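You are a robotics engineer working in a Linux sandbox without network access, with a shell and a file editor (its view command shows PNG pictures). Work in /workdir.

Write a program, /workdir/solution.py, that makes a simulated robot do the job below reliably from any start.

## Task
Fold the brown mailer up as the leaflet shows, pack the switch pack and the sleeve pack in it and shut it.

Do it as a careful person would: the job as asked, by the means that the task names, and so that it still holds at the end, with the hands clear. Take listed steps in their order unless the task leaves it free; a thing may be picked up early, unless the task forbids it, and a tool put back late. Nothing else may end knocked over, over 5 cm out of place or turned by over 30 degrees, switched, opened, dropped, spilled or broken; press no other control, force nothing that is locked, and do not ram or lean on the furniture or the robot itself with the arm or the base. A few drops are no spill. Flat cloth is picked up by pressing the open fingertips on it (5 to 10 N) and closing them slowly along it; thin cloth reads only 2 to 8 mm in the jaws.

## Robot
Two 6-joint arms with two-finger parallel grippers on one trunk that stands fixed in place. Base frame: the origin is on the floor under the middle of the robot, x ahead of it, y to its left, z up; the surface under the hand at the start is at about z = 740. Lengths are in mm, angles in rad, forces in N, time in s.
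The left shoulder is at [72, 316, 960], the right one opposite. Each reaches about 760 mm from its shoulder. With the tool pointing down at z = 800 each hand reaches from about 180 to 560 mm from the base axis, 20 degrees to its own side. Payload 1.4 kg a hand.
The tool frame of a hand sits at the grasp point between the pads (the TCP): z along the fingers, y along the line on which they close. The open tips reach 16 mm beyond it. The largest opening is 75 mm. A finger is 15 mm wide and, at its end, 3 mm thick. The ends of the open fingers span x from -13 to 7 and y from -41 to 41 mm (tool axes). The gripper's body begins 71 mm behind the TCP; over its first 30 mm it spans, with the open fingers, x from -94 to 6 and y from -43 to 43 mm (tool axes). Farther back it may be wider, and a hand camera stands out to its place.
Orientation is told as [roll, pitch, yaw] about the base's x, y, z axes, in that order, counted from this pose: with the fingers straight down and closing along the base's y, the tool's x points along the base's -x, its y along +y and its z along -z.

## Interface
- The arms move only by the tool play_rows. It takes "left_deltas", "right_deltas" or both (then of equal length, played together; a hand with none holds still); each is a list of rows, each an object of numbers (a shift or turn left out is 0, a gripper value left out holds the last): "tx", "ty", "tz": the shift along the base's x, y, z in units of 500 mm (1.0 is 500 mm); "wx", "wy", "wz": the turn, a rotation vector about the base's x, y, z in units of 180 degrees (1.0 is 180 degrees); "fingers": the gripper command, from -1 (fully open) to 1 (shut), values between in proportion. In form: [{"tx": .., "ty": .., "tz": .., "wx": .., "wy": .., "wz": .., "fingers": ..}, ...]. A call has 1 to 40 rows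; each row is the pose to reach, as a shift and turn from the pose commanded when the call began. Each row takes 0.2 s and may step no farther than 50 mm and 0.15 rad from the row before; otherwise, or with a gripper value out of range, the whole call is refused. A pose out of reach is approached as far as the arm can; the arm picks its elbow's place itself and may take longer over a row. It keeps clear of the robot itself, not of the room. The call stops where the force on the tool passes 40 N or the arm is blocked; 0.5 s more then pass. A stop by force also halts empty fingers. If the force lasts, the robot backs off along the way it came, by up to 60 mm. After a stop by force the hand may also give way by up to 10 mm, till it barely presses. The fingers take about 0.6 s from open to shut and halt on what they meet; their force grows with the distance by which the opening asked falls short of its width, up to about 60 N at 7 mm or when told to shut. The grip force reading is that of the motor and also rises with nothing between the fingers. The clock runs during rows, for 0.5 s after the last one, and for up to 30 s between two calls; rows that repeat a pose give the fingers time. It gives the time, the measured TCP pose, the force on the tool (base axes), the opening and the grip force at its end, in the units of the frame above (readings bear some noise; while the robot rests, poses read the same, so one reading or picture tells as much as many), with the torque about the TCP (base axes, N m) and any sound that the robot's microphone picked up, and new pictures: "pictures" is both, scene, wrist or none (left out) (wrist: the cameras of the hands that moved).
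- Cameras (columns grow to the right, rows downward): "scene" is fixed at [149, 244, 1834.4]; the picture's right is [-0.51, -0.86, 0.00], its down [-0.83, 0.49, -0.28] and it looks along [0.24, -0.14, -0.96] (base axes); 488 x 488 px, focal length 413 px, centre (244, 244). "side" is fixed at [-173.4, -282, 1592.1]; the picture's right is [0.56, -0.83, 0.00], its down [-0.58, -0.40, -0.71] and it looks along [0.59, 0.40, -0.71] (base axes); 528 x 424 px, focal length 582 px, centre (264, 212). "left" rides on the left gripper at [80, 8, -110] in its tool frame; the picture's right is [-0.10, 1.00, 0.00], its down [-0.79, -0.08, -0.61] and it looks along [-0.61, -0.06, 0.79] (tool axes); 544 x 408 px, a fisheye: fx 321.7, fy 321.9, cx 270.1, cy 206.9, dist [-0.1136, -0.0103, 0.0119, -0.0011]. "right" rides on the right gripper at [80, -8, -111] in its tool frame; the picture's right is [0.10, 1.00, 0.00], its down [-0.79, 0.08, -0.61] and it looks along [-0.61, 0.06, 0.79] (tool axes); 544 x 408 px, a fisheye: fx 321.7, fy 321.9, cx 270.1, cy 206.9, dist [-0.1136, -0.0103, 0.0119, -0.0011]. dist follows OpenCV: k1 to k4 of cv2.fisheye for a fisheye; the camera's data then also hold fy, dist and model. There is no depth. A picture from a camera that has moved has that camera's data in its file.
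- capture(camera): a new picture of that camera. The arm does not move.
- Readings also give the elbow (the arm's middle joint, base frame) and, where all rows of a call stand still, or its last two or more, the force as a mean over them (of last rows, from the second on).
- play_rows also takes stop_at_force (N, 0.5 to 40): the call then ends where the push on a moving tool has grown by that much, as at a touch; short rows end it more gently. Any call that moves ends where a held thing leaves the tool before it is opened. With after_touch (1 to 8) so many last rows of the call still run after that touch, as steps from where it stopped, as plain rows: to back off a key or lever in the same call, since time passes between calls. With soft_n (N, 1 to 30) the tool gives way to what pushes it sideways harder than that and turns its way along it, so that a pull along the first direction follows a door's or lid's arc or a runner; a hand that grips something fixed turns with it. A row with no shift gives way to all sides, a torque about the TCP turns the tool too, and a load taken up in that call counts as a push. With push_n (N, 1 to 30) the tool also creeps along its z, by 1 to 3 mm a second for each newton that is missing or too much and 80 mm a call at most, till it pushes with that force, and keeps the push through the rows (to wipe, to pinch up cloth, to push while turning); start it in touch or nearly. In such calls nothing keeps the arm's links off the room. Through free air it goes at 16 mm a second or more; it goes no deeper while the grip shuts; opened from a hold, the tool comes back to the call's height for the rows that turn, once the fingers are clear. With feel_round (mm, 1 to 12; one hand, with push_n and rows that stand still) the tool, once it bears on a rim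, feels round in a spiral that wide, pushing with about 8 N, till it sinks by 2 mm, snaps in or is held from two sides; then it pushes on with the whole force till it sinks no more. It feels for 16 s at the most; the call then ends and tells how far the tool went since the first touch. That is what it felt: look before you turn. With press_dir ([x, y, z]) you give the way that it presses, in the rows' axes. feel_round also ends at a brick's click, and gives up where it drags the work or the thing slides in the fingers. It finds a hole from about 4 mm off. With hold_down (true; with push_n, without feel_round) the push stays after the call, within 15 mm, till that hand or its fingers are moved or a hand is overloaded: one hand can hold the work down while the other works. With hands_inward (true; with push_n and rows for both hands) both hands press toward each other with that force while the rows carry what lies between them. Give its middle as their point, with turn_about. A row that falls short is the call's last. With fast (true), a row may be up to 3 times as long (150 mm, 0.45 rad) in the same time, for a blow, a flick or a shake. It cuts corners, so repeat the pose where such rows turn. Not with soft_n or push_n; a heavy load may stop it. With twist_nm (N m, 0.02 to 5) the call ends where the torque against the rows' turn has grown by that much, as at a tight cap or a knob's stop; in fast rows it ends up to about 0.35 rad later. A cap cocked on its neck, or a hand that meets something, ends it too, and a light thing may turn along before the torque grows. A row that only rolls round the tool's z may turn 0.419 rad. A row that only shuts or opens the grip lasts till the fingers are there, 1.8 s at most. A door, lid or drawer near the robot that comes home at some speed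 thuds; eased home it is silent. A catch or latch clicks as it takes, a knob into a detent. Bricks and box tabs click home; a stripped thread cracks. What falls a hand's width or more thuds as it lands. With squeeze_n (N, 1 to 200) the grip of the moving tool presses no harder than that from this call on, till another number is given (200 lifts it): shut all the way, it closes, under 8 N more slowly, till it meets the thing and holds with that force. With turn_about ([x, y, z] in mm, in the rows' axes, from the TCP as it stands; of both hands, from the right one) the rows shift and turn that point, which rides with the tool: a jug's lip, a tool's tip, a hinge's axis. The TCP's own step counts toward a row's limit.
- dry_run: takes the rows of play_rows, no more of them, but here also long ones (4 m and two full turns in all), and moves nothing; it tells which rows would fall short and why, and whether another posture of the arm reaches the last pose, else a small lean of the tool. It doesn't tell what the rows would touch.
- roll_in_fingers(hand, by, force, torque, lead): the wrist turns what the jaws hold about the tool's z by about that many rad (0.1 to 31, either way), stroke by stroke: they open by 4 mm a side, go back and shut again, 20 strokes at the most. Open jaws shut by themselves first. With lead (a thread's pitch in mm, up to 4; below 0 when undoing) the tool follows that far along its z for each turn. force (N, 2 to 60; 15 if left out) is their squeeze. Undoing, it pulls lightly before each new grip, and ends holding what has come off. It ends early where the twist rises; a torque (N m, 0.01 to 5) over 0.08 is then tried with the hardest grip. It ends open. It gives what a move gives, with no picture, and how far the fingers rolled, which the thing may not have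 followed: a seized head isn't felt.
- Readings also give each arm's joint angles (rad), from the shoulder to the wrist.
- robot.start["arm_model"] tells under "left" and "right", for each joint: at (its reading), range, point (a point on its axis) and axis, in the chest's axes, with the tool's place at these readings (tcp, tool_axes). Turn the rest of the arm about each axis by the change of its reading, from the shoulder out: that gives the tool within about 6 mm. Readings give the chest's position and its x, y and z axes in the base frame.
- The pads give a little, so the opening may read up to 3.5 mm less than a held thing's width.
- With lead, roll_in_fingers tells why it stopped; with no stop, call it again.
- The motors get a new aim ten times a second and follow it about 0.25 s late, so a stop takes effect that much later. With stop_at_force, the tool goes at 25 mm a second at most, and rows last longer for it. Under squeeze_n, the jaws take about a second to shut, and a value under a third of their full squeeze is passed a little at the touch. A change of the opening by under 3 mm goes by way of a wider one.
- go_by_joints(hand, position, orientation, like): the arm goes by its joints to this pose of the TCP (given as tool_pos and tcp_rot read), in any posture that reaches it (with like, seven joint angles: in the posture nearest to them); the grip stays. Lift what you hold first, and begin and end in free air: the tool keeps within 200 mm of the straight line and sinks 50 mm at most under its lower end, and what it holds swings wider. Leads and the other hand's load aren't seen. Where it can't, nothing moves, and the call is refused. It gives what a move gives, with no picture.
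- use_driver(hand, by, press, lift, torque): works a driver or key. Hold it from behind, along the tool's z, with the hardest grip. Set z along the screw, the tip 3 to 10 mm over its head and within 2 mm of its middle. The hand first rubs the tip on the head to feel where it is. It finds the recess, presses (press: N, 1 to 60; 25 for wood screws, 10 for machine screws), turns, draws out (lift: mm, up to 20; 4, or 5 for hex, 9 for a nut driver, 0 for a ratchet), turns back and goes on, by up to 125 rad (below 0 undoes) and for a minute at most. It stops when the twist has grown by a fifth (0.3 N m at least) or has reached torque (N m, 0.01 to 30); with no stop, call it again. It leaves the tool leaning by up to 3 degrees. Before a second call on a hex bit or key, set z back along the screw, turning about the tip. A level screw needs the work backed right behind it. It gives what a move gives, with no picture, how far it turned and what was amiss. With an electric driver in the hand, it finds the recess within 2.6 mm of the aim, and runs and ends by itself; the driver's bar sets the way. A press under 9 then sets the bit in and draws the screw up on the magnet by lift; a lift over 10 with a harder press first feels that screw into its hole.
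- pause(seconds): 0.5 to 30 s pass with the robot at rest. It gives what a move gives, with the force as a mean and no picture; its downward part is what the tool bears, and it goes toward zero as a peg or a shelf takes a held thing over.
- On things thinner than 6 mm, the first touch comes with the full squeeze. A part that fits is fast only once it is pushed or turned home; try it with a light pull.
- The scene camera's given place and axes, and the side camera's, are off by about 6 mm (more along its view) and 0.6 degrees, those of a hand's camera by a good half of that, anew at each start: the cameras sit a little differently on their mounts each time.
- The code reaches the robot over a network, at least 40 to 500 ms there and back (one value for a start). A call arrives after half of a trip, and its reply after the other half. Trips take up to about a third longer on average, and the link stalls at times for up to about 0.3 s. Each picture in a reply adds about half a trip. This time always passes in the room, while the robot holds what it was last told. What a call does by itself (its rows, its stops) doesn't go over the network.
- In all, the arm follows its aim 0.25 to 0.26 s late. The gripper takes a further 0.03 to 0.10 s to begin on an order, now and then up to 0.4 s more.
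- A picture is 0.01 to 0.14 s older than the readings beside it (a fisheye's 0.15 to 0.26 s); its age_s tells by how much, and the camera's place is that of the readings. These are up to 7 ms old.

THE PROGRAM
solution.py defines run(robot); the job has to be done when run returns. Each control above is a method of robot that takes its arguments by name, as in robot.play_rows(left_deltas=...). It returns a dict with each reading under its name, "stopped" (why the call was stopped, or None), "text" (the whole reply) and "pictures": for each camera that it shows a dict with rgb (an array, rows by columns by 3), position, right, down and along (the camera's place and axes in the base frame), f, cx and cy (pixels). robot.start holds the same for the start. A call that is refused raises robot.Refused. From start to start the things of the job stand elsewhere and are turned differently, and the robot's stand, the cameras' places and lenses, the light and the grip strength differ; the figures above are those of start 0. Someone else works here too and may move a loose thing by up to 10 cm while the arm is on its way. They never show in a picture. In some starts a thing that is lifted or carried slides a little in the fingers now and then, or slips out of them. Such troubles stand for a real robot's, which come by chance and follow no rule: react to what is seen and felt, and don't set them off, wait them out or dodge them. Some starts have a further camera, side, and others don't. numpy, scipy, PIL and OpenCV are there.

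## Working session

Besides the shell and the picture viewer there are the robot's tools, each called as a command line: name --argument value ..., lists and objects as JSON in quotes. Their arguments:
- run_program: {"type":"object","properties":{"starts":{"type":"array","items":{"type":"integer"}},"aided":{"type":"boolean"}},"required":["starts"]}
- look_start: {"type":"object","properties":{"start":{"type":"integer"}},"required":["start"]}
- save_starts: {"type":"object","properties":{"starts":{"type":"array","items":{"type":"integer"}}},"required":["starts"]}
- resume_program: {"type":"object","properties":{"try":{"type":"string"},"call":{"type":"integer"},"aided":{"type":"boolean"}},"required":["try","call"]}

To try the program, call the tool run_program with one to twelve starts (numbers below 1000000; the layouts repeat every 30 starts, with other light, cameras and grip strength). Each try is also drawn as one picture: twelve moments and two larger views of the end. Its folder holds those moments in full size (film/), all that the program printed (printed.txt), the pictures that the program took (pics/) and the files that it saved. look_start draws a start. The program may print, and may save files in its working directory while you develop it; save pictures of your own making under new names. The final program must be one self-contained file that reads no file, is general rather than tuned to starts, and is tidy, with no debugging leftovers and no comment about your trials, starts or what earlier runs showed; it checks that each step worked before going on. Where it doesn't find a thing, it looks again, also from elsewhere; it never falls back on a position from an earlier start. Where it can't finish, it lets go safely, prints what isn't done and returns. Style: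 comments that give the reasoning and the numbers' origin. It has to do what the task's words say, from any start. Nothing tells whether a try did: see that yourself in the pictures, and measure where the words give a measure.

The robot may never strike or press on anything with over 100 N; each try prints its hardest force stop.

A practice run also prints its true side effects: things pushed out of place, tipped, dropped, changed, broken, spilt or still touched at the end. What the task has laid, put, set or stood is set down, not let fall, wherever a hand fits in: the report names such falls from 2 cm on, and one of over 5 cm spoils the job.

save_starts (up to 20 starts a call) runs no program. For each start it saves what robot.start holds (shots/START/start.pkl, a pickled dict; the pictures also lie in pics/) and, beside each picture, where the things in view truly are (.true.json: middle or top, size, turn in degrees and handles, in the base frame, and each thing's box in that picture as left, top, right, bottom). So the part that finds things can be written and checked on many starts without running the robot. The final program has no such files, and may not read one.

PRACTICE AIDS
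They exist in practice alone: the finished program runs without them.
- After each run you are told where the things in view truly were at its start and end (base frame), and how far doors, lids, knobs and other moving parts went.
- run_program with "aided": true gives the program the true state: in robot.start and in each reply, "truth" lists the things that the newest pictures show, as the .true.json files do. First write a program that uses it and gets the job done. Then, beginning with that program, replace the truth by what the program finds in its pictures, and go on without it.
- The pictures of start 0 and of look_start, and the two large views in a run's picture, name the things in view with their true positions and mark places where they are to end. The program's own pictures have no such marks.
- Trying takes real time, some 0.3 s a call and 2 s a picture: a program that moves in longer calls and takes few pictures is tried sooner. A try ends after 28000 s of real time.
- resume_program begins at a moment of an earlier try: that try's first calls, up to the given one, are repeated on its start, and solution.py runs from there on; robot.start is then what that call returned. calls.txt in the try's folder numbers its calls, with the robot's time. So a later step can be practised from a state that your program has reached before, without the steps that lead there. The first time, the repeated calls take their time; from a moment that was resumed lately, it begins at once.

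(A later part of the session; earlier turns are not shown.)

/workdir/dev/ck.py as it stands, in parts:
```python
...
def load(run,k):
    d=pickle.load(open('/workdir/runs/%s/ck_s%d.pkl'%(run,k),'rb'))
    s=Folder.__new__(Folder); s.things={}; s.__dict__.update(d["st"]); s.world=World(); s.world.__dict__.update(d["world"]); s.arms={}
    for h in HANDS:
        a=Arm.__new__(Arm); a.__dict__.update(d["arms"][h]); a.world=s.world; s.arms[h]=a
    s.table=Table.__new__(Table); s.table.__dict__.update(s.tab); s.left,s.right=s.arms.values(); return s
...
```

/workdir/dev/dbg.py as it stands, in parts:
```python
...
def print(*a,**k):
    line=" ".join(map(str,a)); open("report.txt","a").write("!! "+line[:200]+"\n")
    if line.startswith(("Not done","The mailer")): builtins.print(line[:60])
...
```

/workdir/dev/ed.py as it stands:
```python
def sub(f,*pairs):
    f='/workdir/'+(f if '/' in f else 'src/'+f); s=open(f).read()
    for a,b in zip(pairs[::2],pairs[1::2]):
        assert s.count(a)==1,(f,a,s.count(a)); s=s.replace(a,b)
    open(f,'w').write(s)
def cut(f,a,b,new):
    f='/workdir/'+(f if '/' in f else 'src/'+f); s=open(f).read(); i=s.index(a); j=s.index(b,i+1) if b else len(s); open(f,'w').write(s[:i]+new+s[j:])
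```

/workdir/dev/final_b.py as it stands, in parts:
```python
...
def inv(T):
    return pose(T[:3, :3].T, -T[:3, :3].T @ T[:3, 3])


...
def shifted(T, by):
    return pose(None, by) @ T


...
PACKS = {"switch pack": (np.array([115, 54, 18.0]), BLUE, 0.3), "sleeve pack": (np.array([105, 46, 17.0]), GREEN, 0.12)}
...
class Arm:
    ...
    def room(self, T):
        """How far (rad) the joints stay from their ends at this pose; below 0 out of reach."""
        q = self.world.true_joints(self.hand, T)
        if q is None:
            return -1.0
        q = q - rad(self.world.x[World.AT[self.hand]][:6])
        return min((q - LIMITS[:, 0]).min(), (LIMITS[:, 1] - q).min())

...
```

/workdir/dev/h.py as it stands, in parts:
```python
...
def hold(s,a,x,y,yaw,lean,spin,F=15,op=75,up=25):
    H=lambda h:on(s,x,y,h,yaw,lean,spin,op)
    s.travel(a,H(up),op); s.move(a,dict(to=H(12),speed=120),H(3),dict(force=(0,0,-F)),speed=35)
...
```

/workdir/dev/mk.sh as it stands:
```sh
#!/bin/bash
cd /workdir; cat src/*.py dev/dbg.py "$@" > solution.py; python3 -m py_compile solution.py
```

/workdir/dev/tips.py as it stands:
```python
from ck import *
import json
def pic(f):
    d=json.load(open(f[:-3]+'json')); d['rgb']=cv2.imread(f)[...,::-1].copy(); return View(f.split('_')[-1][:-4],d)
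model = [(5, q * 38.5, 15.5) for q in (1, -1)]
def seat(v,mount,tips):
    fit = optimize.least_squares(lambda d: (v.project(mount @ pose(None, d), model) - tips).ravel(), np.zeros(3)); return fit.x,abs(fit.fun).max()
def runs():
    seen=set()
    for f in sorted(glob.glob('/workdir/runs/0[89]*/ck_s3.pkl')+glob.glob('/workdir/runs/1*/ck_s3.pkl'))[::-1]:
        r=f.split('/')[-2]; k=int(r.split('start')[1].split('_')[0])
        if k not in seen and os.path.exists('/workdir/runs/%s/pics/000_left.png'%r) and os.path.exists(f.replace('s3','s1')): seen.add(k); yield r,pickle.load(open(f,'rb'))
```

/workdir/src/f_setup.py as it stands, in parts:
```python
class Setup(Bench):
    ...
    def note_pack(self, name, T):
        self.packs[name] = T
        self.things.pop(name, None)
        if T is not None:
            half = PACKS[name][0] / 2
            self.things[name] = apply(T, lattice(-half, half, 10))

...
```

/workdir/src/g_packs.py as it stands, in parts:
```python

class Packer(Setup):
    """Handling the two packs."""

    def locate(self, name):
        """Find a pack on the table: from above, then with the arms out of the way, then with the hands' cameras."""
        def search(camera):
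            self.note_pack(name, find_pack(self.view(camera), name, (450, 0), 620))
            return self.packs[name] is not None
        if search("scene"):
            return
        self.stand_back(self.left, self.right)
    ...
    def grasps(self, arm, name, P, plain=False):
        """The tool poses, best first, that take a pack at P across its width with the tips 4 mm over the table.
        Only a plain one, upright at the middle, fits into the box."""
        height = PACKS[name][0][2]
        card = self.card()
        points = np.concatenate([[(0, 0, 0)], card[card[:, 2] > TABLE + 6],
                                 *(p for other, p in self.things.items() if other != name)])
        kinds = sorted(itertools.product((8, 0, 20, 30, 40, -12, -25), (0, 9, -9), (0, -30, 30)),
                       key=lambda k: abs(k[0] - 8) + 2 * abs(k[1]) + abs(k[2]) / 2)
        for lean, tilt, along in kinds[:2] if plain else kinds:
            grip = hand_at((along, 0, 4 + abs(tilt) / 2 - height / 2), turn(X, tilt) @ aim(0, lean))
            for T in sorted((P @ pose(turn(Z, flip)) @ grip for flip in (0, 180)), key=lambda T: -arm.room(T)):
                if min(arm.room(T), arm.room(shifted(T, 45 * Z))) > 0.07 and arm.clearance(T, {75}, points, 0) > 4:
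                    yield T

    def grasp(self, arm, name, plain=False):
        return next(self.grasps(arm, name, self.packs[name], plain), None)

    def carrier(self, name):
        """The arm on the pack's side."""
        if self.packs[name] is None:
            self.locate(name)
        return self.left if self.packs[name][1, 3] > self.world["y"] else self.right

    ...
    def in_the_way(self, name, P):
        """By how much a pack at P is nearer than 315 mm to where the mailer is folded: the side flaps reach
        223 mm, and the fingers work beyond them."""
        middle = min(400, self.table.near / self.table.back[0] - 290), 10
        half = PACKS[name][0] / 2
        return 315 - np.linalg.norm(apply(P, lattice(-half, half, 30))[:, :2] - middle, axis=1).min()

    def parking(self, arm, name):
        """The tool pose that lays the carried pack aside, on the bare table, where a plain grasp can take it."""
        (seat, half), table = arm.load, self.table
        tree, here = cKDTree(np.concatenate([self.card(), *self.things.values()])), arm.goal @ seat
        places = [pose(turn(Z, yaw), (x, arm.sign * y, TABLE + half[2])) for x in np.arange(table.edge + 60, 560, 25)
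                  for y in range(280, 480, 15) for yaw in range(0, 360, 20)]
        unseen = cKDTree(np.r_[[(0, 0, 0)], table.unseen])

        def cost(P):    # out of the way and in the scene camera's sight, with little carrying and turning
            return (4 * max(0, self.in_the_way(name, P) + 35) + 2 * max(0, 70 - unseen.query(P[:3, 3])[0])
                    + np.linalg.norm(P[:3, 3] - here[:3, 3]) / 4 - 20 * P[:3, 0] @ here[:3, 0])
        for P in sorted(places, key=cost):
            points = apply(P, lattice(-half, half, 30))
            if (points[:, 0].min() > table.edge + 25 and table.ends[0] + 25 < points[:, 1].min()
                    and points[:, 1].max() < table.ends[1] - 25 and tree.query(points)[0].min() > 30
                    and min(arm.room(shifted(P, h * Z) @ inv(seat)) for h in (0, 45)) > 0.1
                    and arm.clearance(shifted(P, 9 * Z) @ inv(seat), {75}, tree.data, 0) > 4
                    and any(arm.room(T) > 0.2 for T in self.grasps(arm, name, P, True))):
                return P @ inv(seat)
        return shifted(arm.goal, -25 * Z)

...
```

```bash
cd /workdir/dev; cat > park.py <<'E'
from tips import *
lay=set(); out=[]
for r,d in runs():
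    k=int(r.split('start')[1].split('_')[0])%30
    if k in lay: continue
    lay.add(k); s=load(r,3)
    for n in PACKS:
        P=s.packs[n]
        if P is None: continue
        arm=s.carrier(n); T=s.grasp(arm,n,True); rr=lambda T:min(arm.room(T),arm.room(shifted(T,45*Z)))
        if T is not None and s.in_the_way(n,P)<0:
            if rr(T)<0.25: out.append("%d %s stays r%.2f"%(k,n[:2],rr(T)))
            continue
        T=s.grasp(arm,n); s.note_pack(n,None); arm.load=inv(T)@P,PACKS[n][0]/2; arm.goal=shifted(T,25*Z)
        U=s.parking(arm,n); Q=U@arm.load[0]; arm.load=None; V=next(s.grasps(arm,n,Q,True),None); s.note_pack(n,Q); V=s.grasp(arm,n,True)
        if V is None or min(rr(T),rr(U),rr(V))<0.2 or s.in_the_way(n,Q)>0: out.append("%d %s %d,%d r%.2f %.2f %.2f way%d"%(k,n[:2],*Q[:2,3],rr(T),rr(U),-9 if V is None else rr(V),s.in_the_way(n,Q)))
print("; ".join(out))
E
python3 park.py; python3 - <<'E'
from ed import *
sub('g_packs.py',
'''

class Packer(Setup):''','''

def hover_room(arm, T):
    """The joints' room at a grasp and 45 mm above it, where the hand looks before it takes hold."""
    return min(arm.room(T), arm.room(shifted(T, 45 * Z)))


class Packer(Setup):''',
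"if min(arm.room(T), arm.room(shifted(T, 45 * Z))) > 0.07 and","if hover_room(arm, T) > 0.07 and",
'''        return next(self.grasps(arm, name, self.packs[name], plain), None)
''','''        """The best grasp with 0.25 rad of room if there is one: a stretched elbow goes 0.1 rad in a few mm."""
        return max(self.grasps(arm, name, self.packs[name], plain), key=lambda T: min(hover_room(arm, T), 0.25),
                   default=None)
''',
"and min(arm.room(shifted(P, h * Z) @ inv(seat)) for h in (0, 45)) > 0.1","and hover_room(arm, P @ inv(seat)) > 0.2",
"any(arm.room(T) > 0.2 for T in self.grasps","any(hover_room(arm, T) > 0.25 for T in self.grasps")
E
echo; python3 park.py; cd ..; bash dev/mk.sh; awk 'length>120' src/*.py | wc -l
```

```text
20 sl 545,370 r0.10 0.85 0.31 way-37; 26 sl stays r0.19

26 sl stays r0.19
0
```

run_program --starts '[145,140,146,147,148,149,150,151,152,153,154,155]' --aided true

```text
start 145: the program ran to its end; ended at 1164 s after 508 calls; force stops 0; side effects: none; picture: runs/103_start145/film.png
truly, at the start (base frame, mm): brown mailer middle [421.0, 47.0, 741.0], turned -69.0 degrees; switch pack middle [523.0, -206.0, 749.0], turned -146.0 degrees; brown mailer inside top [425.0, 48.0, 743.0], turned -69.0 degrees; sleeve pack middle [354.0, 451.0, 748.0], turned 163.0 degrees; brown mailer left inner wall middle [351.0, 225.0, 741.0], turned to 0.0 degrees (shut 90.0, open 0.0); brown mailer left wall top middle [363.0, 194.0, 741.0], turned to 0.0 degrees (shut 90.0, open 0.0); brown mailer left outer wall middle [376.0, 162.0, 741.0], turned to -0.0 degrees (shut 90.0, open 0.0); brown mailer left back ear middle [459.0, 185.0, 741.0], turned to 0.0 degrees (shut 90.0, open 0.0); brown mailer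 left front ear middle [299.0, 122.0, 741.0], turned to -0.0 degrees (shut 90.0, open 0.0); brown mailer left lid wing middle [544.0, 207.0, 741.0], turned to 0.0 degrees (shut 90.0, open 0.0); brown mailer front wall middle [340.0, 15.0, 741.0], turned to 0.0 degrees (shut 90.0, open 0.0); brown mailer right front ear middle [383.0, -92.0, 741.0], turned to -0.0 degrees (shut 90.0, open 0.0); brown mailer back wall middle [502.0, 78.0, 741.0], turned to -0.0 degrees (shut 90.0, open 0.0); brown mailer right outer wall middle [466.0, -69.0, 741.0], turned to -0.0 degrees (shut 90.0, open 0.0); brown mailer lid middle [581.0, 110.0, 741.0], turned to -0.0 degrees (shut 90.0, open 0.0); brown mailer right wall top middle [478.0, -100.0, 741.0], turned to 0.0 degrees (shut 90.0, open 0.0)
truly, at the end (base frame, mm): brown mailer middle [422.0, 5.0, 741.0], turned -91.0 degrees; scrap tray middle [455.0, -490.0, 754.0], turned -90.0 degrees; rusty switch middle [360.0, -600.0, 744.0], turned -85.0 degrees; switch lead middle [505.0, -587.0, 742.0]; bright switch middle [500.0, -625.0, 744.0], turned -96.0 degrees; brown mailer left wall top middle [424.0, 96.0, 803.0], turned to 90.4 degrees (shut 90.0, open 0.0); brown mailer right wall top middle [421.0, -85.0, 803.0], turned to 86.7 degrees (shut 90.0, open 0.0); brown mailer left outer wall middle [424.0, 99.0, 772.0], turned to 89.5 degrees (shut 90.0, open 0.0); brown mailer right outer wall middle [421.0, -88.0, 772.0], turned to 89.6 degrees (shut 90.0, open 0.0); brown mailer left inner wall middle [424.0, 92.0, 772.0], turned to 88.9 degrees (shut 90.0, open 0.0); brown mailer left lid wing middle [424.0, 87.0, 778.0], turned to 91.1 degrees (shut 90.0, open 0.0); brown mailer right inner wall middle [421.0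, -81.0, 773.0], turned to 92.6 degrees (shut 90.0, open 0.0); brown mailer right lid wing middle [422.0, -76.0, 778.0], turned to 90.9 degrees (shut 90.0, open 0.0); brown mailer front wall middle [365.0, 6.0, 772.0], turned to 89.1 degrees (shut 90.0, open 0.0); brown mailer tuck flap middle [368.0, 6.0, 771.0], turned to 88.1 degrees (shut 90.0, open 0.0); brown mailer lid middle [423.0, 5.0, 800.0], turned to 91.4 degrees (shut 90.0, open 0.0)
truly, parts that move: brown mailer left inner wall turns from 90 (shut) to 0 (open) degrees: 0 at the start, 0 to 110.4 on the way, 88.9 at the end; brown mailer left wall top turns from 90 (shut) to 0 (open) degrees: 0 at the start, -0.9 to 98.1 on the way, 90.4 at the end; brown mailer left outer wall turns from 90 (shut) to 0 (open) degrees: -0 at the start, -0.1 to 90 on the way, 89.5 at the end; brown mailer left back ear turns from 90 (shut) to 0 (open) degrees: 0 at the start, -23.8 to 147.2 on the way, 89.5 at the end; brown mailer left front ear turns from 90 (shut) to 0 (open) degrees: -0 at the start, -24.8 to 154.8 on the way, 89.5 at the end; brown mailer left lid wing turns from 90 (shut) to 0 (open) degrees: 0 at the start, -40.9 to 153.3 on the way, 91.1 at the end; brown mailer front wall turns from 90 (shut) to 0 (open) degrees: 0 at the start, 0 to 148 on the way, 89.1 at the end; brown mailer right front ear turns from 90 (shut) to 0 (open) degrees: -0 at the start, -28.3 to 155.7 on the way, 89.5 at the end
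The mailer is folded, packed and shut.

start 140: the program ran to its end; ended at 1291 s after 560 calls; force stops 0; side effects: none; picture: runs/103_start140/film.png
truly, at the start (base frame, mm): brown mailer middle [412.0, -38.0, 742.0], turned -31.0 degrees; switch pack middle [489.0, -235.0, 749.0], turned -5.0 degrees; brown mailer inside top [414.0, -35.0, 743.0], turned -31.0 degrees; sleeve pack middle [613.0, 317.0, 748.0], turned 130.0 degrees; rusty switch middle [410.0, -650.0, 744.0], turned -85.0 degrees; scrap tray middle [505.0, -540.0, 754.0], turned -90.0 degrees; switch lead middle [555.0, -637.0, 742.0]; bright switch middle [550.0, -675.0, 744.0], turned -96.0 degrees; brown mailer left lid wing middle [412.0, 164.0, 742.0], turned to 0.0 degrees (shut 90.0, open 0.0); brown mailer right front ear middle [465.0, -171.0, 742.0], turned to -0.0 degrees (shut 90.0, open 0.0); brown mailer left back ear middle [358.0, 94.0, 742.0], turned to -0.0 degrees (shut 90.0, open 0.0)
truly, at the end (base frame, mm): brown mailer middle [405.0, 10.0, 741.0], turned -89.0 degrees; scrap tray middle [505.0, -540.0, 754.0], turned -90.0 degrees; rusty switch middle [410.0, -650.0, 744.0], turned -85.0 degrees; brown mailer left wall top middle [403.0, 100.0, 803.0], turned to 88.1 degrees (shut 90.0, open 0.0); brown mailer left outer wall middle [403.0, 104.0, 772.0], turned to 89.5 degrees (shut 90.0, open 0.0); brown mailer right wall top middle [406.0, -80.0, 803.0], turned to 83.7 degrees (shut 90.0, open 0.0); brown mailer left inner wall middle [403.0, 97.0, 773.0], turned to 91.2 degrees (shut 90.0, open 0.0); brown mailer left lid wing middle [404.0, 92.0, 778.0], turned to 91.3 degrees (shut 90.0, open 0.0); brown mailer right front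 ear middle [373.0, -81.0, 772.0], turned to 89.5 degrees (shut 90.0, open 0.0); brown mailer right outer wall middle [406.0, -83.0, 772.0], turned to 89.6 degrees (shut 90.0, open 0.0); brown mailer right inner wall middle [406.0, -76.0, 773.0], turned to 95.6 degrees (shut 90.0, open 0.0); switch lead middle [555.0, -637.0, 742.0]; bright switch middle [550.0, -675.0, 744.0], turned -96.0 degrees; brown mailer front wall middle [346.0, 9.0, 772.0], turned to 86.7 degrees (shut 90.0, open 0.0); brown mailer tuck flap middle [351.0, 9.0, 771.0], turned to 88.1 degrees (shut 90.0, open 0.0); brown mailer lid middle [405.0, 10.0, 800.0], turned to 91.4 degrees (shut 90.0, open 0.0)
truly, parts that move: brown mailer left lid wing turns from 90 (shut) to 0 (open) degrees: 0 at the start, -33.8 to 153.5 on the way, 91.3 at the end; brown mailer right front ear turns from 90 (shut) to 0 (open) degrees: -0 at the start, -27.9 to 154 on the way, 89.5 at the end; brown mailer left back ear turns from 90 (shut) to 0 (open) degrees: -0 at the start, -21.3 to 143.2 on the way, 89.5 at the end; brown mailer left outer wall turns from 90 (shut) to 0 (open) degrees: -0.1 at the start, -1 to 90.4 on the way, 89.5 at the end; brown mailer back wall turns from 90 (shut) to 0 (open) degrees: -0.1 at the start, -0.1 to 146.8 on the way, 91.1 at the end; brown mailer left wall top turns from 90 (shut) to 0 (open) degrees: -0 at the start, -1 to 98.2 on the way, 88.1 at the end; brown mailer left inner wall turns from 90 (shut) to 0 (open) degrees: -0 at the start, -0.2 to 112.2 on the way, 91.2 at the end; brown mailer left front ear turns from 90 (shut) to 0 (open) degrees: -0 at the start, -24 to 155 on the way, 89.5 at the end
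The mailer is folded, packed and shut.

start 146: the program ran to its end; ended at 1264 s after 536 calls; force stops 0; side effects: none; picture: runs/103_start146/film.png
truly, at the start (base frame, mm): brown mailer middle [391.0, 27.0, 742.0], turned -76.0 degrees; switch pack middle [404.0, -317.0, 749.0], turned -107.0 degrees; brown mailer inside top [395.0, 28.0, 743.0], turned -76.0 degrees; sleeve pack middle [565.0, 378.0, 748.0], turned 3.0 degrees; brown mailer right front ear middle [336.0, -105.0, 742.0], turned to -0.0 degrees (shut 90.0, open 0.0); brown mailer left wall top middle [354.0, 181.0, 742.0], turned to -0.0 degrees (shut 90.0, open 0.0); brown mailer left outer wall middle [362.0, 148.0, 742.0], turned to -0.0 degrees (shut 90.0, open 0.0); brown mailer left inner wall middle [346.0, 213.0, 742.0], turned to -0.0 degrees (shut 90.0, open 0.0); brown mailer left front ear middle [281.0, 119.0, 742.0], turned to -0.0 degrees (shut 90.0, open 0.0); brown mailer left back ear middle [447.0, 159.0, 742.0], turned to -0.0 degrees (shut 90.0, open 0.0); brown mailer right outer wall middle [421.0, -93.0, 742.0], turned to -0.0 degrees (shut 90.0, open 0.0); brown mailer right wall top middle [429.0, -126.0, 742.0], turned to -0.0 degrees (shut 90.0, open 0.0); brown mailer front wall middle [307.0, 7.0, 742.0], turned to -0.0 degrees (shut 90.0, open 0.0); brown mailer right inner wall middle [437.0, -158.0, 742.0], turned to -0.0 degrees (shut 90.0, open 0.0); brown mailer back wall middle [476.0, 48.0, 742.0], turned to -0.0 degrees (shut 90.0, open 0.0); brown mailer left lid wing middle [535.0, 170.0, 742.0], turned to -0.0 degrees (shut 90.0, open 0.0)
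truly, at the end (base frame, mm): brown mailer middle [416.0, 3.0, 741.0], turned -92.0 degrees; scrap tray middle [505.0, -590.0, 754.0], turned -90.0 degrees; brown mailer left wall top middle [419.0, 93.0, 803.0], turned to 89.1 degrees (shut 90.0, open 0.0); brown mailer right wall top middle [412.0, -88.0, 803.0], turned to 85.1 degrees (shut 90.0, open 0.0); rusty switch middle [410.0, -700.0, 744.0], turned -85.0 degrees; brown mailer left outer wall middle [419.0, 96.0, 772.0], turned to 89.5 degrees (shut 90.0, open 0.0); brown mailer right outer wall middle [412.0, -91.0, 772.0], turned to 89.6 degrees (shut 90.0, open 0.0); brown mailer left inner wall middle [419.0, 89.0, 773.0], turned to 90.2 degrees (shut 90.0, open 0.0); brown mailer right inner wall middle [412.0, -84.0, 773.0], turned to 94.2 degrees (shut 90.0, open 0.0); brown mailer right lid wing middle [413.0, -79.0, 778.0], turned to 91.9 degrees (shut 90.0, open 0.0); switch lead middle [555.0, -687.0, 742.0]; brown mailer front wall middle [359.0, 5.0, 772.0], turned to 89.1 degrees (shut 90.0, open 0.0); brown mailer tuck flap middle [362.0, 5.0, 771.0], turned to 88.2 degrees (shut 90.0, open 0.0); brown mailer lid middle [416.0, 3.0, 800.0], turned to 91.4 degrees (shut 90.0, open 0.0)
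truly, parts that move: brown mailer right front ear turns from 90 (shut) to 0 (open) degrees: -0 at the start, -28.7 to 155.8 on the way, 89.5 at the end; brown mailer left wall top turns from 90 (shut) to 0 (open) degrees: -0 at the start, -1 to 97.9 on the way, 89.1 at the end; brown mailer left outer wall turns from 90 (shut) to 0 (open) degrees: -0 at the start, -1 to 90.4 on the way, 89.5 at the end; brown mailer left inner wall turns from 90 (shut) to 0 (open) degrees: -0 at the start, -0 to 111.2 on the way, 90.2 at the end; brown mailer left front ear turns from 90 (shut) to 0 (open) degrees: -0 at the start, -24.6 to 157.5 on the way, 89.5 at the end; brown mailer left back ear turns from 90 (shut) to 0 (open) degrees: -0 at the start, -21 to 147.7 on the way, 89.5 at the end; brown mailer right outer wall turns from 90 (shut) to 0 (open) degrees: -0 at the start, -8.4 to 90.3 on the way, 89.6 at the end; brown mailer right wall top turns from 90 (shut) to 0 (open) degrees: -0 at the start, -1 to 98.1 on the way, 85.1 at the end
The mailer is folded, packed and shut.

start 147: the program ran to its end; ended at 1291 s after 513 calls; force stops 1, the hardest at 40 N; side effects: none; picture: runs/103_start147/film.png
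truly, at the start (base frame, mm): brown mailer middle [428.0, 16.0, 741.0], turned -82.0 degrees; switch pack middle [496.0, -431.0, 749.0], turned -174.0 degrees; brown mailer inside top [432.0, 16.0, 743.0], turned -82.0 degrees; sleeve pack middle [553.0, 394.0, 748.0], turned 31.0 degrees; scrap tray middle [505.0, -590.0, 754.0], turned -90.0 degrees; rusty switch middle [410.0, -700.0, 744.0], turned -85.0 degrees; brown mailer left inner wall middle [401.0, 205.0, 741.0], turned to 0.0 degrees (shut 90.0, open 0.0); brown mailer right inner wall middle [455.0, -173.0, 741.0], turned to 0.0 degrees (shut 90.0, open 0.0); brown mailer left wall top middle [406.0, 172.0, 741.0], turned to 0.0 degrees (shut 90.0, open 0.0); brown mailer right front ear middle [360.0, -110.0, 741.0], turned to -0.0 degrees (shut 90.0, open 0.0); switch lead middle [555.0, -687.0, 742.0]; brown mailer right wall top middle [451.0, -140.0, 741.0], turned to 0.0 degrees (shut 90.0, open 0.0); brown mailer left outer wall middle [411.0, 139.0, 741.0], turned to -0.0 degrees (shut 90.0, open 0.0)
truly, at the end (base frame, mm): brown mailer middle [415.0, 5.0, 741.0], turned -91.0 degrees; scrap tray middle [505.0, -590.0, 754.0], turned -90.0 degrees; brown mailer left wall top middle [417.0, 95.0, 803.0], turned to 88.9 degrees (shut 90.0, open 0.0); rusty switch middle [410.0, -700.0, 744.0], turned -85.0 degrees; brown mailer right wall top middle [413.0, -86.0, 803.0], turned to 83.8 degrees (shut 90.0, open 0.0); brown mailer left outer wall middle [417.0, 98.0, 772.0], turned to 89.5 degrees (shut 90.0, open 0.0); brown mailer right outer wall middle [413.0, -89.0, 772.0], turned to 89.6 degrees (shut 90.0, open 0.0); brown mailer left inner wall middle [417.0, 91.0, 773.0],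 turned to 90.5 degrees (shut 90.0, open 0.0); brown mailer right inner wall middle [413.0, -82.0, 773.0], turned to 95.5 degrees (shut 90.0, open 0.0); brown mailer right lid wing middle [414.0, -77.0, 778.0], turned to 91.2 degrees (shut 90.0, open 0.0); switch lead middle [555.0, -687.0, 742.0]; brown mailer front wall middle [358.0, 6.0, 772.0], turned to 89.1 degrees (shut 90.0, open 0.0); brown mailer tuck flap middle [361.0, 6.0, 771.0], turned to 88.3 degrees (shut 90.0, open 0.0); brown mailer lid middle [415.0, 5.0, 800.0], turned to 91.3 degrees (shut 90.0, open 0.0)
truly, parts that move: brown mailer left inner wall turns from 90 (shut) to 0 (open) degrees: 0 at the start, -0.8 to 111.3 on the way, 90.5 at the end; brown mailer right inner wall turns from 90 (shut) to 0 (open) degrees: 0 at the start, -1.2 to 111.1 on the way, 95.5 at the end; brown mailer left wall top turns from 90 (shut) to 0 (open) degrees: 0 at the start, -0.5 to 98.9 on the way, 88.9 at the end; brown mailer right front ear turns from 90 (shut) to 0 (open) degrees: -0 at the start, -28.8 to 153.6 on the way, 89.5 at the end; brown mailer right wall top turns from 90 (shut) to 0 (open) degrees: 0 at the start, -1 to 98.2 on the way, 83.8 at the end; brown mailer left outer wall turns from 90 (shut) to 0 (open) degrees: -0 at the start, -0.9 to 90.4 on the way, 89.5 at the end; brown mailer left front ear turns from 90 (shut) to 0 (open) degrees: -0 at the start, -24.7 to 154.3 on the way, 89.5 at the end; brown mailer back wall turns from 90 (shut) to 0 (open) degrees: -0 at the start, -0.2 to 147.2 on the way, 91.1 at the end
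The mailer is folded, packed and shut.

start 148: the program ran to its end; ended at 1223 s after 540 calls; force stops 0; side effects: none; picture: runs/103_start148/film.png
truly, at the start (base frame, mm): brown mailer middle [381.0, 109.0, 742.0], turned -104.0 degrees; switch pack middle [457.0, -226.0, 749.0], turned 153.0 degrees; brown mailer inside top [385.0, 108.0, 743.0], turned -104.0 degrees; sleeve pack middle [548.0, 391.0, 748.0], turned -72.0 degrees; scrap tray middle [455.0, -490.0, 754.0], turned -90.0 degrees; rusty switch middle [360.0, -600.0, 744.0], turned -85.0 degrees; switch lead middle [505.0, -587.0, 742.0]; bright switch middle [500.0, -625.0, 744.0], turned -96.0 degrees; brown mailer left front ear middle [325.0, 241.0, 742.0], turned to -0.0 degrees (shut 90.0, open 0.0); brown mailer left inner wall middle [426.0, 294.0, 742.0], turned to -0.0 degrees (shut 90.0, open 0.0); brown mailer right inner wall middle [336.0, -77.0, 742.0], turned to -0.0 degrees (shut 90.0, open 0.0); brown mailer left wall top middle [419.0, 262.0, 742.0], turned to -0.0 degrees (shut 90.0, open 0.0); brown mailer right wall top middle [343.0, -45.0, 742.0], turned to -0.0 degrees (shut 90.0, open 0.0); brown mailer left outer wall middle [411.0, 229.0, 742.0], turned to -0.0 degrees (shut 90.0, open 0.0)
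truly, at the end (base frame, mm): brown mailer middle [424.0, -6.0, 741.0], turned -93.0 degrees; scrap tray middle [455.0, -490.0, 754.0], turned -90.0 degrees; rusty switch middle [360.0, -600.0, 744.0], turned -85.0 degrees; switch lead middle [505.0, -587.0, 742.0]; bright switch middle [500.0, -625.0, 744.0], turned -96.0 degrees; brown mailer right wall top middle [420.0, -96.0, 803.0], turned to 87.8 degrees (shut 90.0, open 0.0); brown mailer right outer wall middle [419.0, -100.0, 772.0], turned to 89.5 degrees (shut 90.0, open 0.0); brown mailer left wall top middle [428.0, 84.0, 803.0], turned to 86.0 degrees (shut 90.0, open 0.0); brown mailer right inner wall middle [420.0, -93.0, 773.0], turned to 91.6 degrees (shut 90.0, open 0.0); brown mailer right lid wing middle [421.0, -88.0, 778.0], turned to 91.5 degrees (shut 90.0, open 0.0); brown mailer left outer wall middle [429.0, 87.0, 772.0], turned to 89.6 degrees (shut 90.0, open 0.0); brown mailer left inner wall middle [428.0, 80.0, 773.0], turned to 93.3 degrees (shut 90.0, open 0.0); brown mailer front wall middle [367.0, -3.0, 772.0], turned to 89.1 degrees (shut 90.0, open 0.0); brown mailer tuck flap middle [370.0, -4.0, 771.0], turned to 88.3 degrees (shut 90.0, open 0.0); brown mailer lid middle [424.0, -6.0, 800.0], turned to 91.3 degrees (shut 90.0, open 0.0)
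truly, parts that move: brown mailer left front ear turns from 90 (shut) to 0 (open) degrees: -0 at the start, -24.1 to 157.7 on the way, 89.5 at the end; brown mailer left inner wall turns from 90 (shut) to 0 (open) degrees: -0 at the start, -0 to 111.3 on the way, 93.3 at the end; brown mailer right inner wall turns from 90 (shut) to 0 (open) degrees: -0 at the start, -1.3 to 110 on the way, 91.6 at the end; brown mailer left wall top turns from 90 (shut) to 0 (open) degrees: -0 at the start, -0.9 to 98.5 on the way, 86 at the end; brown mailer right wall top turns from 90 (shut) to 0 (open) degrees: -0 at the start, -1.1 to 98.8 on the way, 87.8 at the end; brown mailer left outer wall turns from 90 (shut) to 0 (open) degrees: -0 at the start, -0.3 to 90 on the way, 89.6 at the end; brown mailer front wall turns from 90 (shut) to 0 (open) degrees: -0 at the start, -0 to 147.7 on the way, 89.1 at the end; brown mailer back wall turns from 90 (shut) to 0 (open) degrees: -0 at the start, -0 to 147.2 on the way, 91.1 at the end
The mailer is folded, packed and shut.

start 149: the program ran to its end; ended at 1347 s after 553 calls; force stops 0; side effects: none; picture: runs/103_start149/film.png
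truly, at the start (base frame, mm): brown mailer middle [354.0, 57.0, 741.0], turned -83.0 degrees; switch pack middle [413.0, -296.0, 749.0], turned -151.0 degrees; brown mailer inside top [358.0, 58.0, 743.0], turned -83.0 degrees; sleeve pack middle [442.0, 360.0, 748.0], turned -74.0 degrees; brown mailer left wall top middle [334.0, 214.0, 741.0], turned to 0.0 degrees (shut 90.0, open 0.0); brown mailer left inner wall middle [330.0, 247.0, 741.0], turned to 0.0 degrees (shut 90.0, open 0.0); brown mailer left back ear middle [425.0, 182.0, 741.0], turned to 0.0 degrees (shut 90.0, open 0.0); brown mailer left outer wall middle [339.0, 180.0, 741.0], turned to -0.0 degrees (shut 90.0, open 0.0); brown mailer left lid wing middle [513.0, 183.0, 741.0], turned to 0.0 degrees (shut 90.0, open 0.0); brown mailer right front ear middle [284.0, -68.0, 741.0], turned to -0.0 degrees (shut 90.0, open 0.0); brown mailer left front ear middle [255.0, 160.0, 741.0], turned to -0.0 degrees (shut 90.0, open 0.0); brown mailer back wall middle [441.0, 68.0, 741.0], turned to -0.0 degrees (shut 90.0, open 0.0); brown mailer front wall middle [268.0, 46.0, 741.0], turned to 0.0 degrees (shut 90.0, open 0.0); brown mailer right outer wall middle [370.0, -66.0, 741.0], turned to -0.0 degrees (shut 90.0, open 0.0); brown mailer right wall top middle [374.0, -99.0, 741.0], turned to 0.0 degrees (shut 90.0, open 0.0); brown mailer right inner wall middle [379.0, -132.0, 741.0], turned to 0.0 degrees (shut 90.0, open 0.0)
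truly, at the end (base frame, mm): brown mailer middle [428.0, -12.0, 741.0], turned -97.0 degrees; scrap tray middle [455.0, -540.0, 754.0], turned -90.0 degrees; rusty switch middle [360.0, -650.0, 744.0], turned -85.0 degrees; brown mailer right wall top middle [417.0, -102.0, 803.0], turned to 88.1 degrees (shut 90.0, open 0.0); switch lead middle [505.0, -637.0, 742.0]; brown mailer right outer wall middle [417.0, -105.0, 772.0], turned to 89.5 degrees (shut 90.0, open 0.0); brown mailer right inner wall middle [417.0, -98.0, 773.0], turned to 91.2 degrees (shut 90.0, open 0.0); brown mailer left wall top middle [439.0, 77.0, 803.0], turned to 85.3 degrees (shut 90.0, open 0.0); bright switch middle [500.0, -675.0, 744.0], turned -96.0 degrees; brown mailer left outer wall middle [440.0, 81.0, 772.0], turned to 89.6 degrees (shut 90.0, open 0.0); brown mailer left inner wall middle [439.0, 74.0, 773.0], turned to 94.0 degrees (shut 90.0, open 0.0); brown mailer lid middle [429.0, -12.0, 800.0], turned to 91.4 degrees (shut 90.0, open 0.0); brown mailer front wall middle [371.0, -5.0, 772.0], turned to 87.8 degrees (shut 90.0, open 0.0); brown mailer tuck flap middle [375.0, -5.0, 771.0], turned to 88.2 degrees (shut 90.0, open 0.0)
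truly, parts that move: brown mailer left wall top turns from 90 (shut) to 0 (open) degrees: 0 at the start, -0.8 to 98.4 on the way, 85.3 at the end; brown mailer left inner wall turns from 90 (shut) to 0 (open) degrees: 0 at the start, 0 to 110.9 on the way, 94 at the end; brown mailer left back ear turns from 90 (shut) to 0 (open) degrees: 0 at the start, -22.8 to 140.6 on the way, 89.5 at the end; brown mailer left outer wall turns from 90 (shut) to 0 (open) degrees: -0 at the start, -0.2 to 90.1 on the way, 89.6 at the end; brown mailer left lid wing turns from 90 (shut) to 0 (open) degrees: 0 at the start, -36.5 to 152.5 on the way, 90.5 at the end; brown mailer right front ear turns from 90 (shut) to 0 (open) degrees: -0 at the start, -28.4 to 155.9 on the way, 89.5 at the end; brown mailer left front ear turns from 90 (shut) to 0 (open) degrees: -0 at the start, -24.5 to 159.1 on the way, 89.5 at the end; brown mailer back wall turns from 90 (shut) to 0 (open) degrees: -0 at the start, -0.1 to 147 on the way, 91 at the end
The mailer is folded, packed and shut.

start 150: the program ran to its end; ended at 1299 s after 551 calls; force stops 0; side effects: none; picture: runs/103_start150/film.png
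truly, at the start (base frame, mm): brown mailer middle [401.0, 179.0, 742.0], turned -28.0 degrees; switch pack middle [436.0, -243.0, 749.0], turned 123.0 degrees; brown mailer inside top [403.0, 182.0, 743.0], turned -28.0 degrees; sleeve pack middle [453.0, 497.0, 748.0], turned -148.0 degrees; brown mailer left outer wall middle [291.0, 236.0, 742.0], turned to -0.0 degrees (shut 90.0, open 0.0); brown mailer left wall top middle [261.0, 252.0, 742.0], turned to -0.0 degrees (shut 90.0, open 0.0); brown mailer left back ear middle [339.0, 308.0, 742.0], turned to -0.0 degrees (shut 90.0, open 0.0); brown mailer left inner wall middle [232.0, 267.0, 742.0], turned to -0.0 degrees (shut 90.0, open 0.0); brown mailer left front ear middle [260.0, 156.0, 742.0], turned to -0.0 degrees (shut 90.0, open 0.0); scrap tray middle [405.0, -490.0, 754.0], turned -90.0 degrees; brown mailer back wall middle [442.0, 256.0, 742.0], turned to -0.0 degrees (shut 90.0, open 0.0); brown mailer left lid wing middle [389.0, 381.0, 742.0], turned to -0.0 degrees (shut 90.0, open 0.0); brown mailer front wall middle [361.0, 102.0, 742.0], turned to -0.0 degrees (shut 90.0, open 0.0); brown mailer lid middle [481.0, 332.0, 742.0], turned to 0.0 degrees (shut 90.0, open 0.0); rusty switch middle [310.0, -600.0, 744.0], turned -85.0 degrees; brown mailer right back ear middle [543.0, 202.0, 742.0], turned to -0.0 degrees (shut 90.0, open 0.0)
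truly, at the end (base frame, mm): brown mailer middle [428.0, 14.0, 741.0], turned -100.0 degrees; scrap tray middle [405.0, -490.0, 754.0], turned -90.0 degrees; rusty switch middle [310.0, -600.0, 744.0], turned -85.0 degrees; switch lead middle [455.0, -587.0, 742.0]; bright switch middle [450.0, -625.0, 744.0], turned -96.0 degrees; brown mailer left wall top middle [444.0, 103.0, 803.0], turned to 88.9 degrees (shut 90.0, open 0.0); brown mailer left outer wall middle [445.0, 106.0, 772.0], turned to 89.5 degrees (shut 90.0, open 0.0); brown mailer left inner wall middle [443.0, 99.0, 773.0], turned to 90.4 degrees (shut 90.0, open 0.0); brown mailer right wall top middle [412.0, -75.0, 803.0], turned to 89.4 degrees (shut 90.0, open 0.0); brown mailer right outer wall middle [411.0, -78.0, 772.0], turned to 89.5 degrees (shut 90.0, open 0.0); brown mailer right inner wall middle [413.0, -71.0, 773.0], turned to 89.9 degrees (shut 90.0, open 0.0); brown mailer front wall middle [372.0, 24.0, 772.0], turned to 89.1 degrees (shut 90.0, open 0.0); brown mailer tuck flap middle [375.0, 24.0, 771.0], turned to 88.3 degrees (shut 90.0, open 0.0); switch lead middle [596.0, -627.0, 742.0]; brown mailer lid middle [428.0, 14.0, 800.0], turned to 91.3 degrees (shut 90.0, open 0.0)
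truly, parts that move: brown mailer left outer wall turns from 90 (shut) to 0 (open) degrees: -0 at the start, -0.2 to 90.3 on the way, 89.5 at the end; brown mailer left wall top turns from 90 (shut) to 0 (open) degrees: -0 at the start, -0.9 to 99.4 on the way, 88.9 at the end; brown mailer left back ear turns from 90 (shut) to 0 (open) degrees: -0 at the start, -27 to 140.2 on the way, 89.5 at the end; brown mailer left inner wall turns from 90 (shut) to 0 (open) degrees: -0 at the start, -0 to 108.9 on the way, 90.4 at the end; brown mailer left front ear turns from 90 (shut) to 0 (open) degrees: -0 at the start, -24.9 to 155.9 on the way, 89.5 at the end; brown mailer back wall turns from 90 (shut) to 0 (open) degrees: -0 at the start, -0.1 to 148.6 on the way, 91.1 at the end; brown mailer left lid wing turns from 90 (shut) to 0 (open) degrees: -0 at the start, -49.9 to 153.4 on the way, 91.4 at the end; brown mailer front wall turns from 90 (shut) to 0 (open) degrees: -0 at the start, -0 to 148.1 on the way, 89.1 at the end
The mailer is folded, packed and shut.

start 151: the program ran to its end; ended at 1343 s after 565 calls; force stops 0; side effects: none; picture: runs/103_start151/film.png
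truly, at the start (base frame, mm): brown mailer middle [538.0, 83.0, 742.0], turned 60.0 degrees; switch pack middle [524.0, -172.0, 749.0], turned -156.0 degrees; brown mailer inside top [535.0, 85.0, 743.0], turned 60.0 degrees; sleeve pack middle [467.0, 415.0, 748.0], turned -149.0 degrees; rusty switch middle [410.0, -550.0, 744.0], turned -85.0 degrees; scrap tray middle [505.0, -440.0, 754.0], turned -90.0 degrees; switch lead middle [555.0, -537.0, 742.0]; brown mailer right lid wing middle [442.0, 261.0, 742.0], turned to -0.0 degrees (shut 90.0, open 0.0); brown mailer tuck flap middle [319.0, 212.0, 741.0], turned to 0.0 degrees (shut 90.0, open 0.0); brown mailer left inner wall middle [442.0, -82.0, 742.0], turned to -0.0 degrees (shut 90.0, open 0.0)
truly, at the end (base frame, mm): brown mailer middle [423.0, 6.0, 741.0], turned -97.0 degrees; rusty switch middle [410.0, -550.0, 744.0], turned -85.0 degrees; scrap tray middle [505.0, -440.0, 754.0], turned -90.0 degrees; switch lead middle [555.0, -537.0, 742.0]; brown mailer left wall top middle [434.0, 95.0, 803.0], turned to 90.0 degrees (shut 90.0, open 0.0); bright switch middle [550.0, -575.0, 744.0], turned -96.0 degrees; brown mailer right wall top middle [412.0, -84.0, 803.0], turned to 88.5 degrees (shut 90.0, open 0.0); brown mailer left outer wall middle [435.0, 99.0, 772.0], turned to 89.5 degrees (shut 90.0, open 0.0); brown mailer right outer wall middle [412.0, -87.0, 772.0], turned to 89.5 degrees (shut 90.0, open 0.0); brown mailer left inner wall middle [434.0, 92.0, 773.0], turned to 89.3 degrees (shut 90.0, open 0.0); brown mailer right inner wall middle [412.0, -80.0, 773.0], turned to 90.8 degrees (shut 90.0, open 0.0); brown mailer right lid wing middle [414.0, -75.0, 778.0],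 turned to 92.0 degrees (shut 90.0, open 0.0); brown mailer front wall middle [367.0, 13.0, 772.0], turned to 89.1 degrees (shut 90.0, open 0.0); brown mailer tuck flap middle [370.0, 12.0, 771.0], turned to 88.1 degrees (shut 90.0, open 0.0); brown mailer lid middle [424.0, 6.0, 800.0], turned to 91.5 degrees (shut 90.0, open 0.0)
truly, parts that move: brown mailer right lid wing turns from 90 (shut) to 0 (open) degrees: -0 at the start, -0 to 154.8 on the way, 92 at the end; brown mailer tuck flap turns from 90 (shut) to 0 (open) degrees: 0 at the start, -0.3 to 116.5 on the way, 88.1 at the end; brown mailer left inner wall turns from 90 (shut) to 0 (open) degrees: -0 at the start, -0.1 to 111.7 on the way, 89.3 at the end; brown mailer back wall turns from 90 (shut) to 0 (open) degrees: -0 at the start, -0.1 to 147.5 on the way, 91 at the end; brown mailer lid turns from 90 (shut) to 0 (open) degrees: -0 at the start, -21.8 to 91.5 on the way, 91.5 at the end; brown mailer left back ear turns from 90 (shut) to 0 (open) degrees: -0 at the start, -23.4 to 144.8 on the way, 89.5 at the end; brown mailer right back ear turns from 90 (shut) to 0 (open) degrees: -0 at the start, -27.6 to 143.9 on the way, 89.4 at the end; brown mailer left lid wing turns from 90 (shut) to 0 (open) degrees: -0 at the start, -39 to 154.8 on the way, 92.1 at the end
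The mailer is folded, packed and shut.

start 152: the program ran to its end; ended at 1227 s after 529 calls; force stops 0; side effects: none; picture: runs/103_start152/film.png
truly, at the start (base frame, mm): brown mailer middle [422.0, 13.0, 741.0], turned -83.0 degrees; switch pack middle [360.0, -340.0, 749.0], turned -102.0 degrees; brown mailer inside top [426.0, 14.0, 743.0], turned -83.0 degrees; sleeve pack middle [382.0, 327.0, 748.0], turned -140.0 degrees; brown mailer left front ear middle [323.0, 117.0, 741.0], turned to -0.0 degrees (shut 90.0, open 0.0); brown mailer front wall middle [336.0, 3.0, 741.0], turned to 0.0 degrees (shut 90.0, open 0.0); brown mailer right front ear middle [351.0, -111.0, 741.0], turned to -0.0 degrees (shut 90.0, open 0.0); brown mailer left outer wall middle [407.0, 136.0, 741.0], turned to -0.0 degrees (shut 90.0, open 0.0); brown mailer left wall top middle [402.0, 170.0, 741.0], turned to 0.0 degrees (shut 90.0, open 0.0); brown mailer left inner wall middle [398.0, 203.0, 741.0], turned to 0.0 degrees (shut 90.0, open 0.0); brown mailer right outer wall middle [438.0, -110.0, 741.0], turned to -0.0 degrees (shut 90.0, open 0.0); brown mailer right wall top middle [442.0, -143.0, 741.0], turned to 0.0 degrees (shut 90.0, open 0.0); brown mailer right inner wall middle [446.0, -176.0, 741.0], turned to 0.0 degrees (shut 90.0, open 0.0); brown mailer left back ear middle [493.0, 138.0, 741.0], turned to 0.0 degrees (shut 90.0, open 0.0); brown mailer back wall middle [509.0, 24.0, 741.0], turned to -0.0 degrees (shut 90.0, open 0.0); brown mailer right back ear middle [521.0, -90.0, 741.0], turned to 0.0 degrees (shut 90.0, open 0.0)
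truly, at the end (base frame, mm): brown mailer middle [409.0, 6.0, 741.0], turned -91.0 degrees; scrap tray middle [505.0, -540.0, 754.0], turned -90.0 degrees; rusty switch middle [410.0, -650.0, 744.0], turned -85.0 degrees; brown mailer left wall top middle [411.0, 96.0, 803.0], turned to 89.5 degrees (shut 90.0, open 0.0); brown mailer right wall top middle [407.0, -85.0, 803.0], turned to 87.8 degrees (shut 90.0, open 0.0); brown mailer left outer wall middle [411.0, 99.0, 772.0], turned to 89.5 degrees (shut 90.0, open 0.0); brown mailer right outer wall middle [407.0, -88.0, 772.0], turned to 89.5 degrees (shut 90.0, open 0.0); brown mailer left inner wall middle [411.0, 92.0, 773.0], turned to 89.8 degrees (shut 90.0, open 0.0); brown mailer left lid wing middle [411.0, 87.0, 778.0], turned to 91.1 degrees (shut 90.0, open 0.0); brown mailer right inner wall middle [407.0, -81.0, 773.0], turned to 91.5 degrees (shut 90.0, open 0.0); switch lead middle [555.0, -637.0, 742.0]; bright switch middle [550.0, -675.0, 744.0], turned -96.0 degrees; brown mailer front wall middle [352.0, 7.0, 772.0], turned to 89.1 degrees (shut 90.0, open 0.0); brown mailer tuck flap middle [355.0, 7.0, 771.0], turned to 88.3 degrees (shut 90.0, open 0.0); brown mailer lid middle [409.0, 6.0, 800.0], turned to 91.2 degrees (shut 90.0, open 0.0)
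truly, parts that move: brown mailer left front ear turns from 90 (shut) to 0 (open) degrees: -0 at the start, -23.9 to 155.3 on the way, 89.5 at the end; brown mailer front wall turns from 90 (shut) to 0 (open) degrees: 0 at the start, 0 to 147.6 on the way, 89.1 at the end; brown mailer right front ear turns from 90 (shut) to 0 (open) degrees: -0 at the start, -27.9 to 152.2 on the way, 89.5 at the end; brown mailer left outer wall turns from 90 (shut) to 0 (open) degrees: -0 at the start, -1.1 to 90.4 on the way, 89.5 at the end; brown mailer left wall top turns from 90 (shut) to 0 (open) degrees: 0 at the start, -1 to 98.5 on the way, 89.5 at the end; brown mailer left inner wall turns from 90 (shut) to 0 (open) degrees: 0 at the start, 0 to 112.1 on the way, 89.8 at the end; brown mailer right outer wall turns from 90 (shut) to 0 (open) degrees: -0 at the start, -6.9 to 90.3 on the way, 89.5 at the end; brown mailer right wall top turns from 90 (shut) to 0 (open) degrees: 0 at the start, -1 to 98.4 on the way, 87.8 at the end
The mailer is folded, packed and shut.

start 153: the program ran to its end; ended at 1233 s after 557 calls; force stops 0; side effects: none; picture: runs/103_start153/film.png
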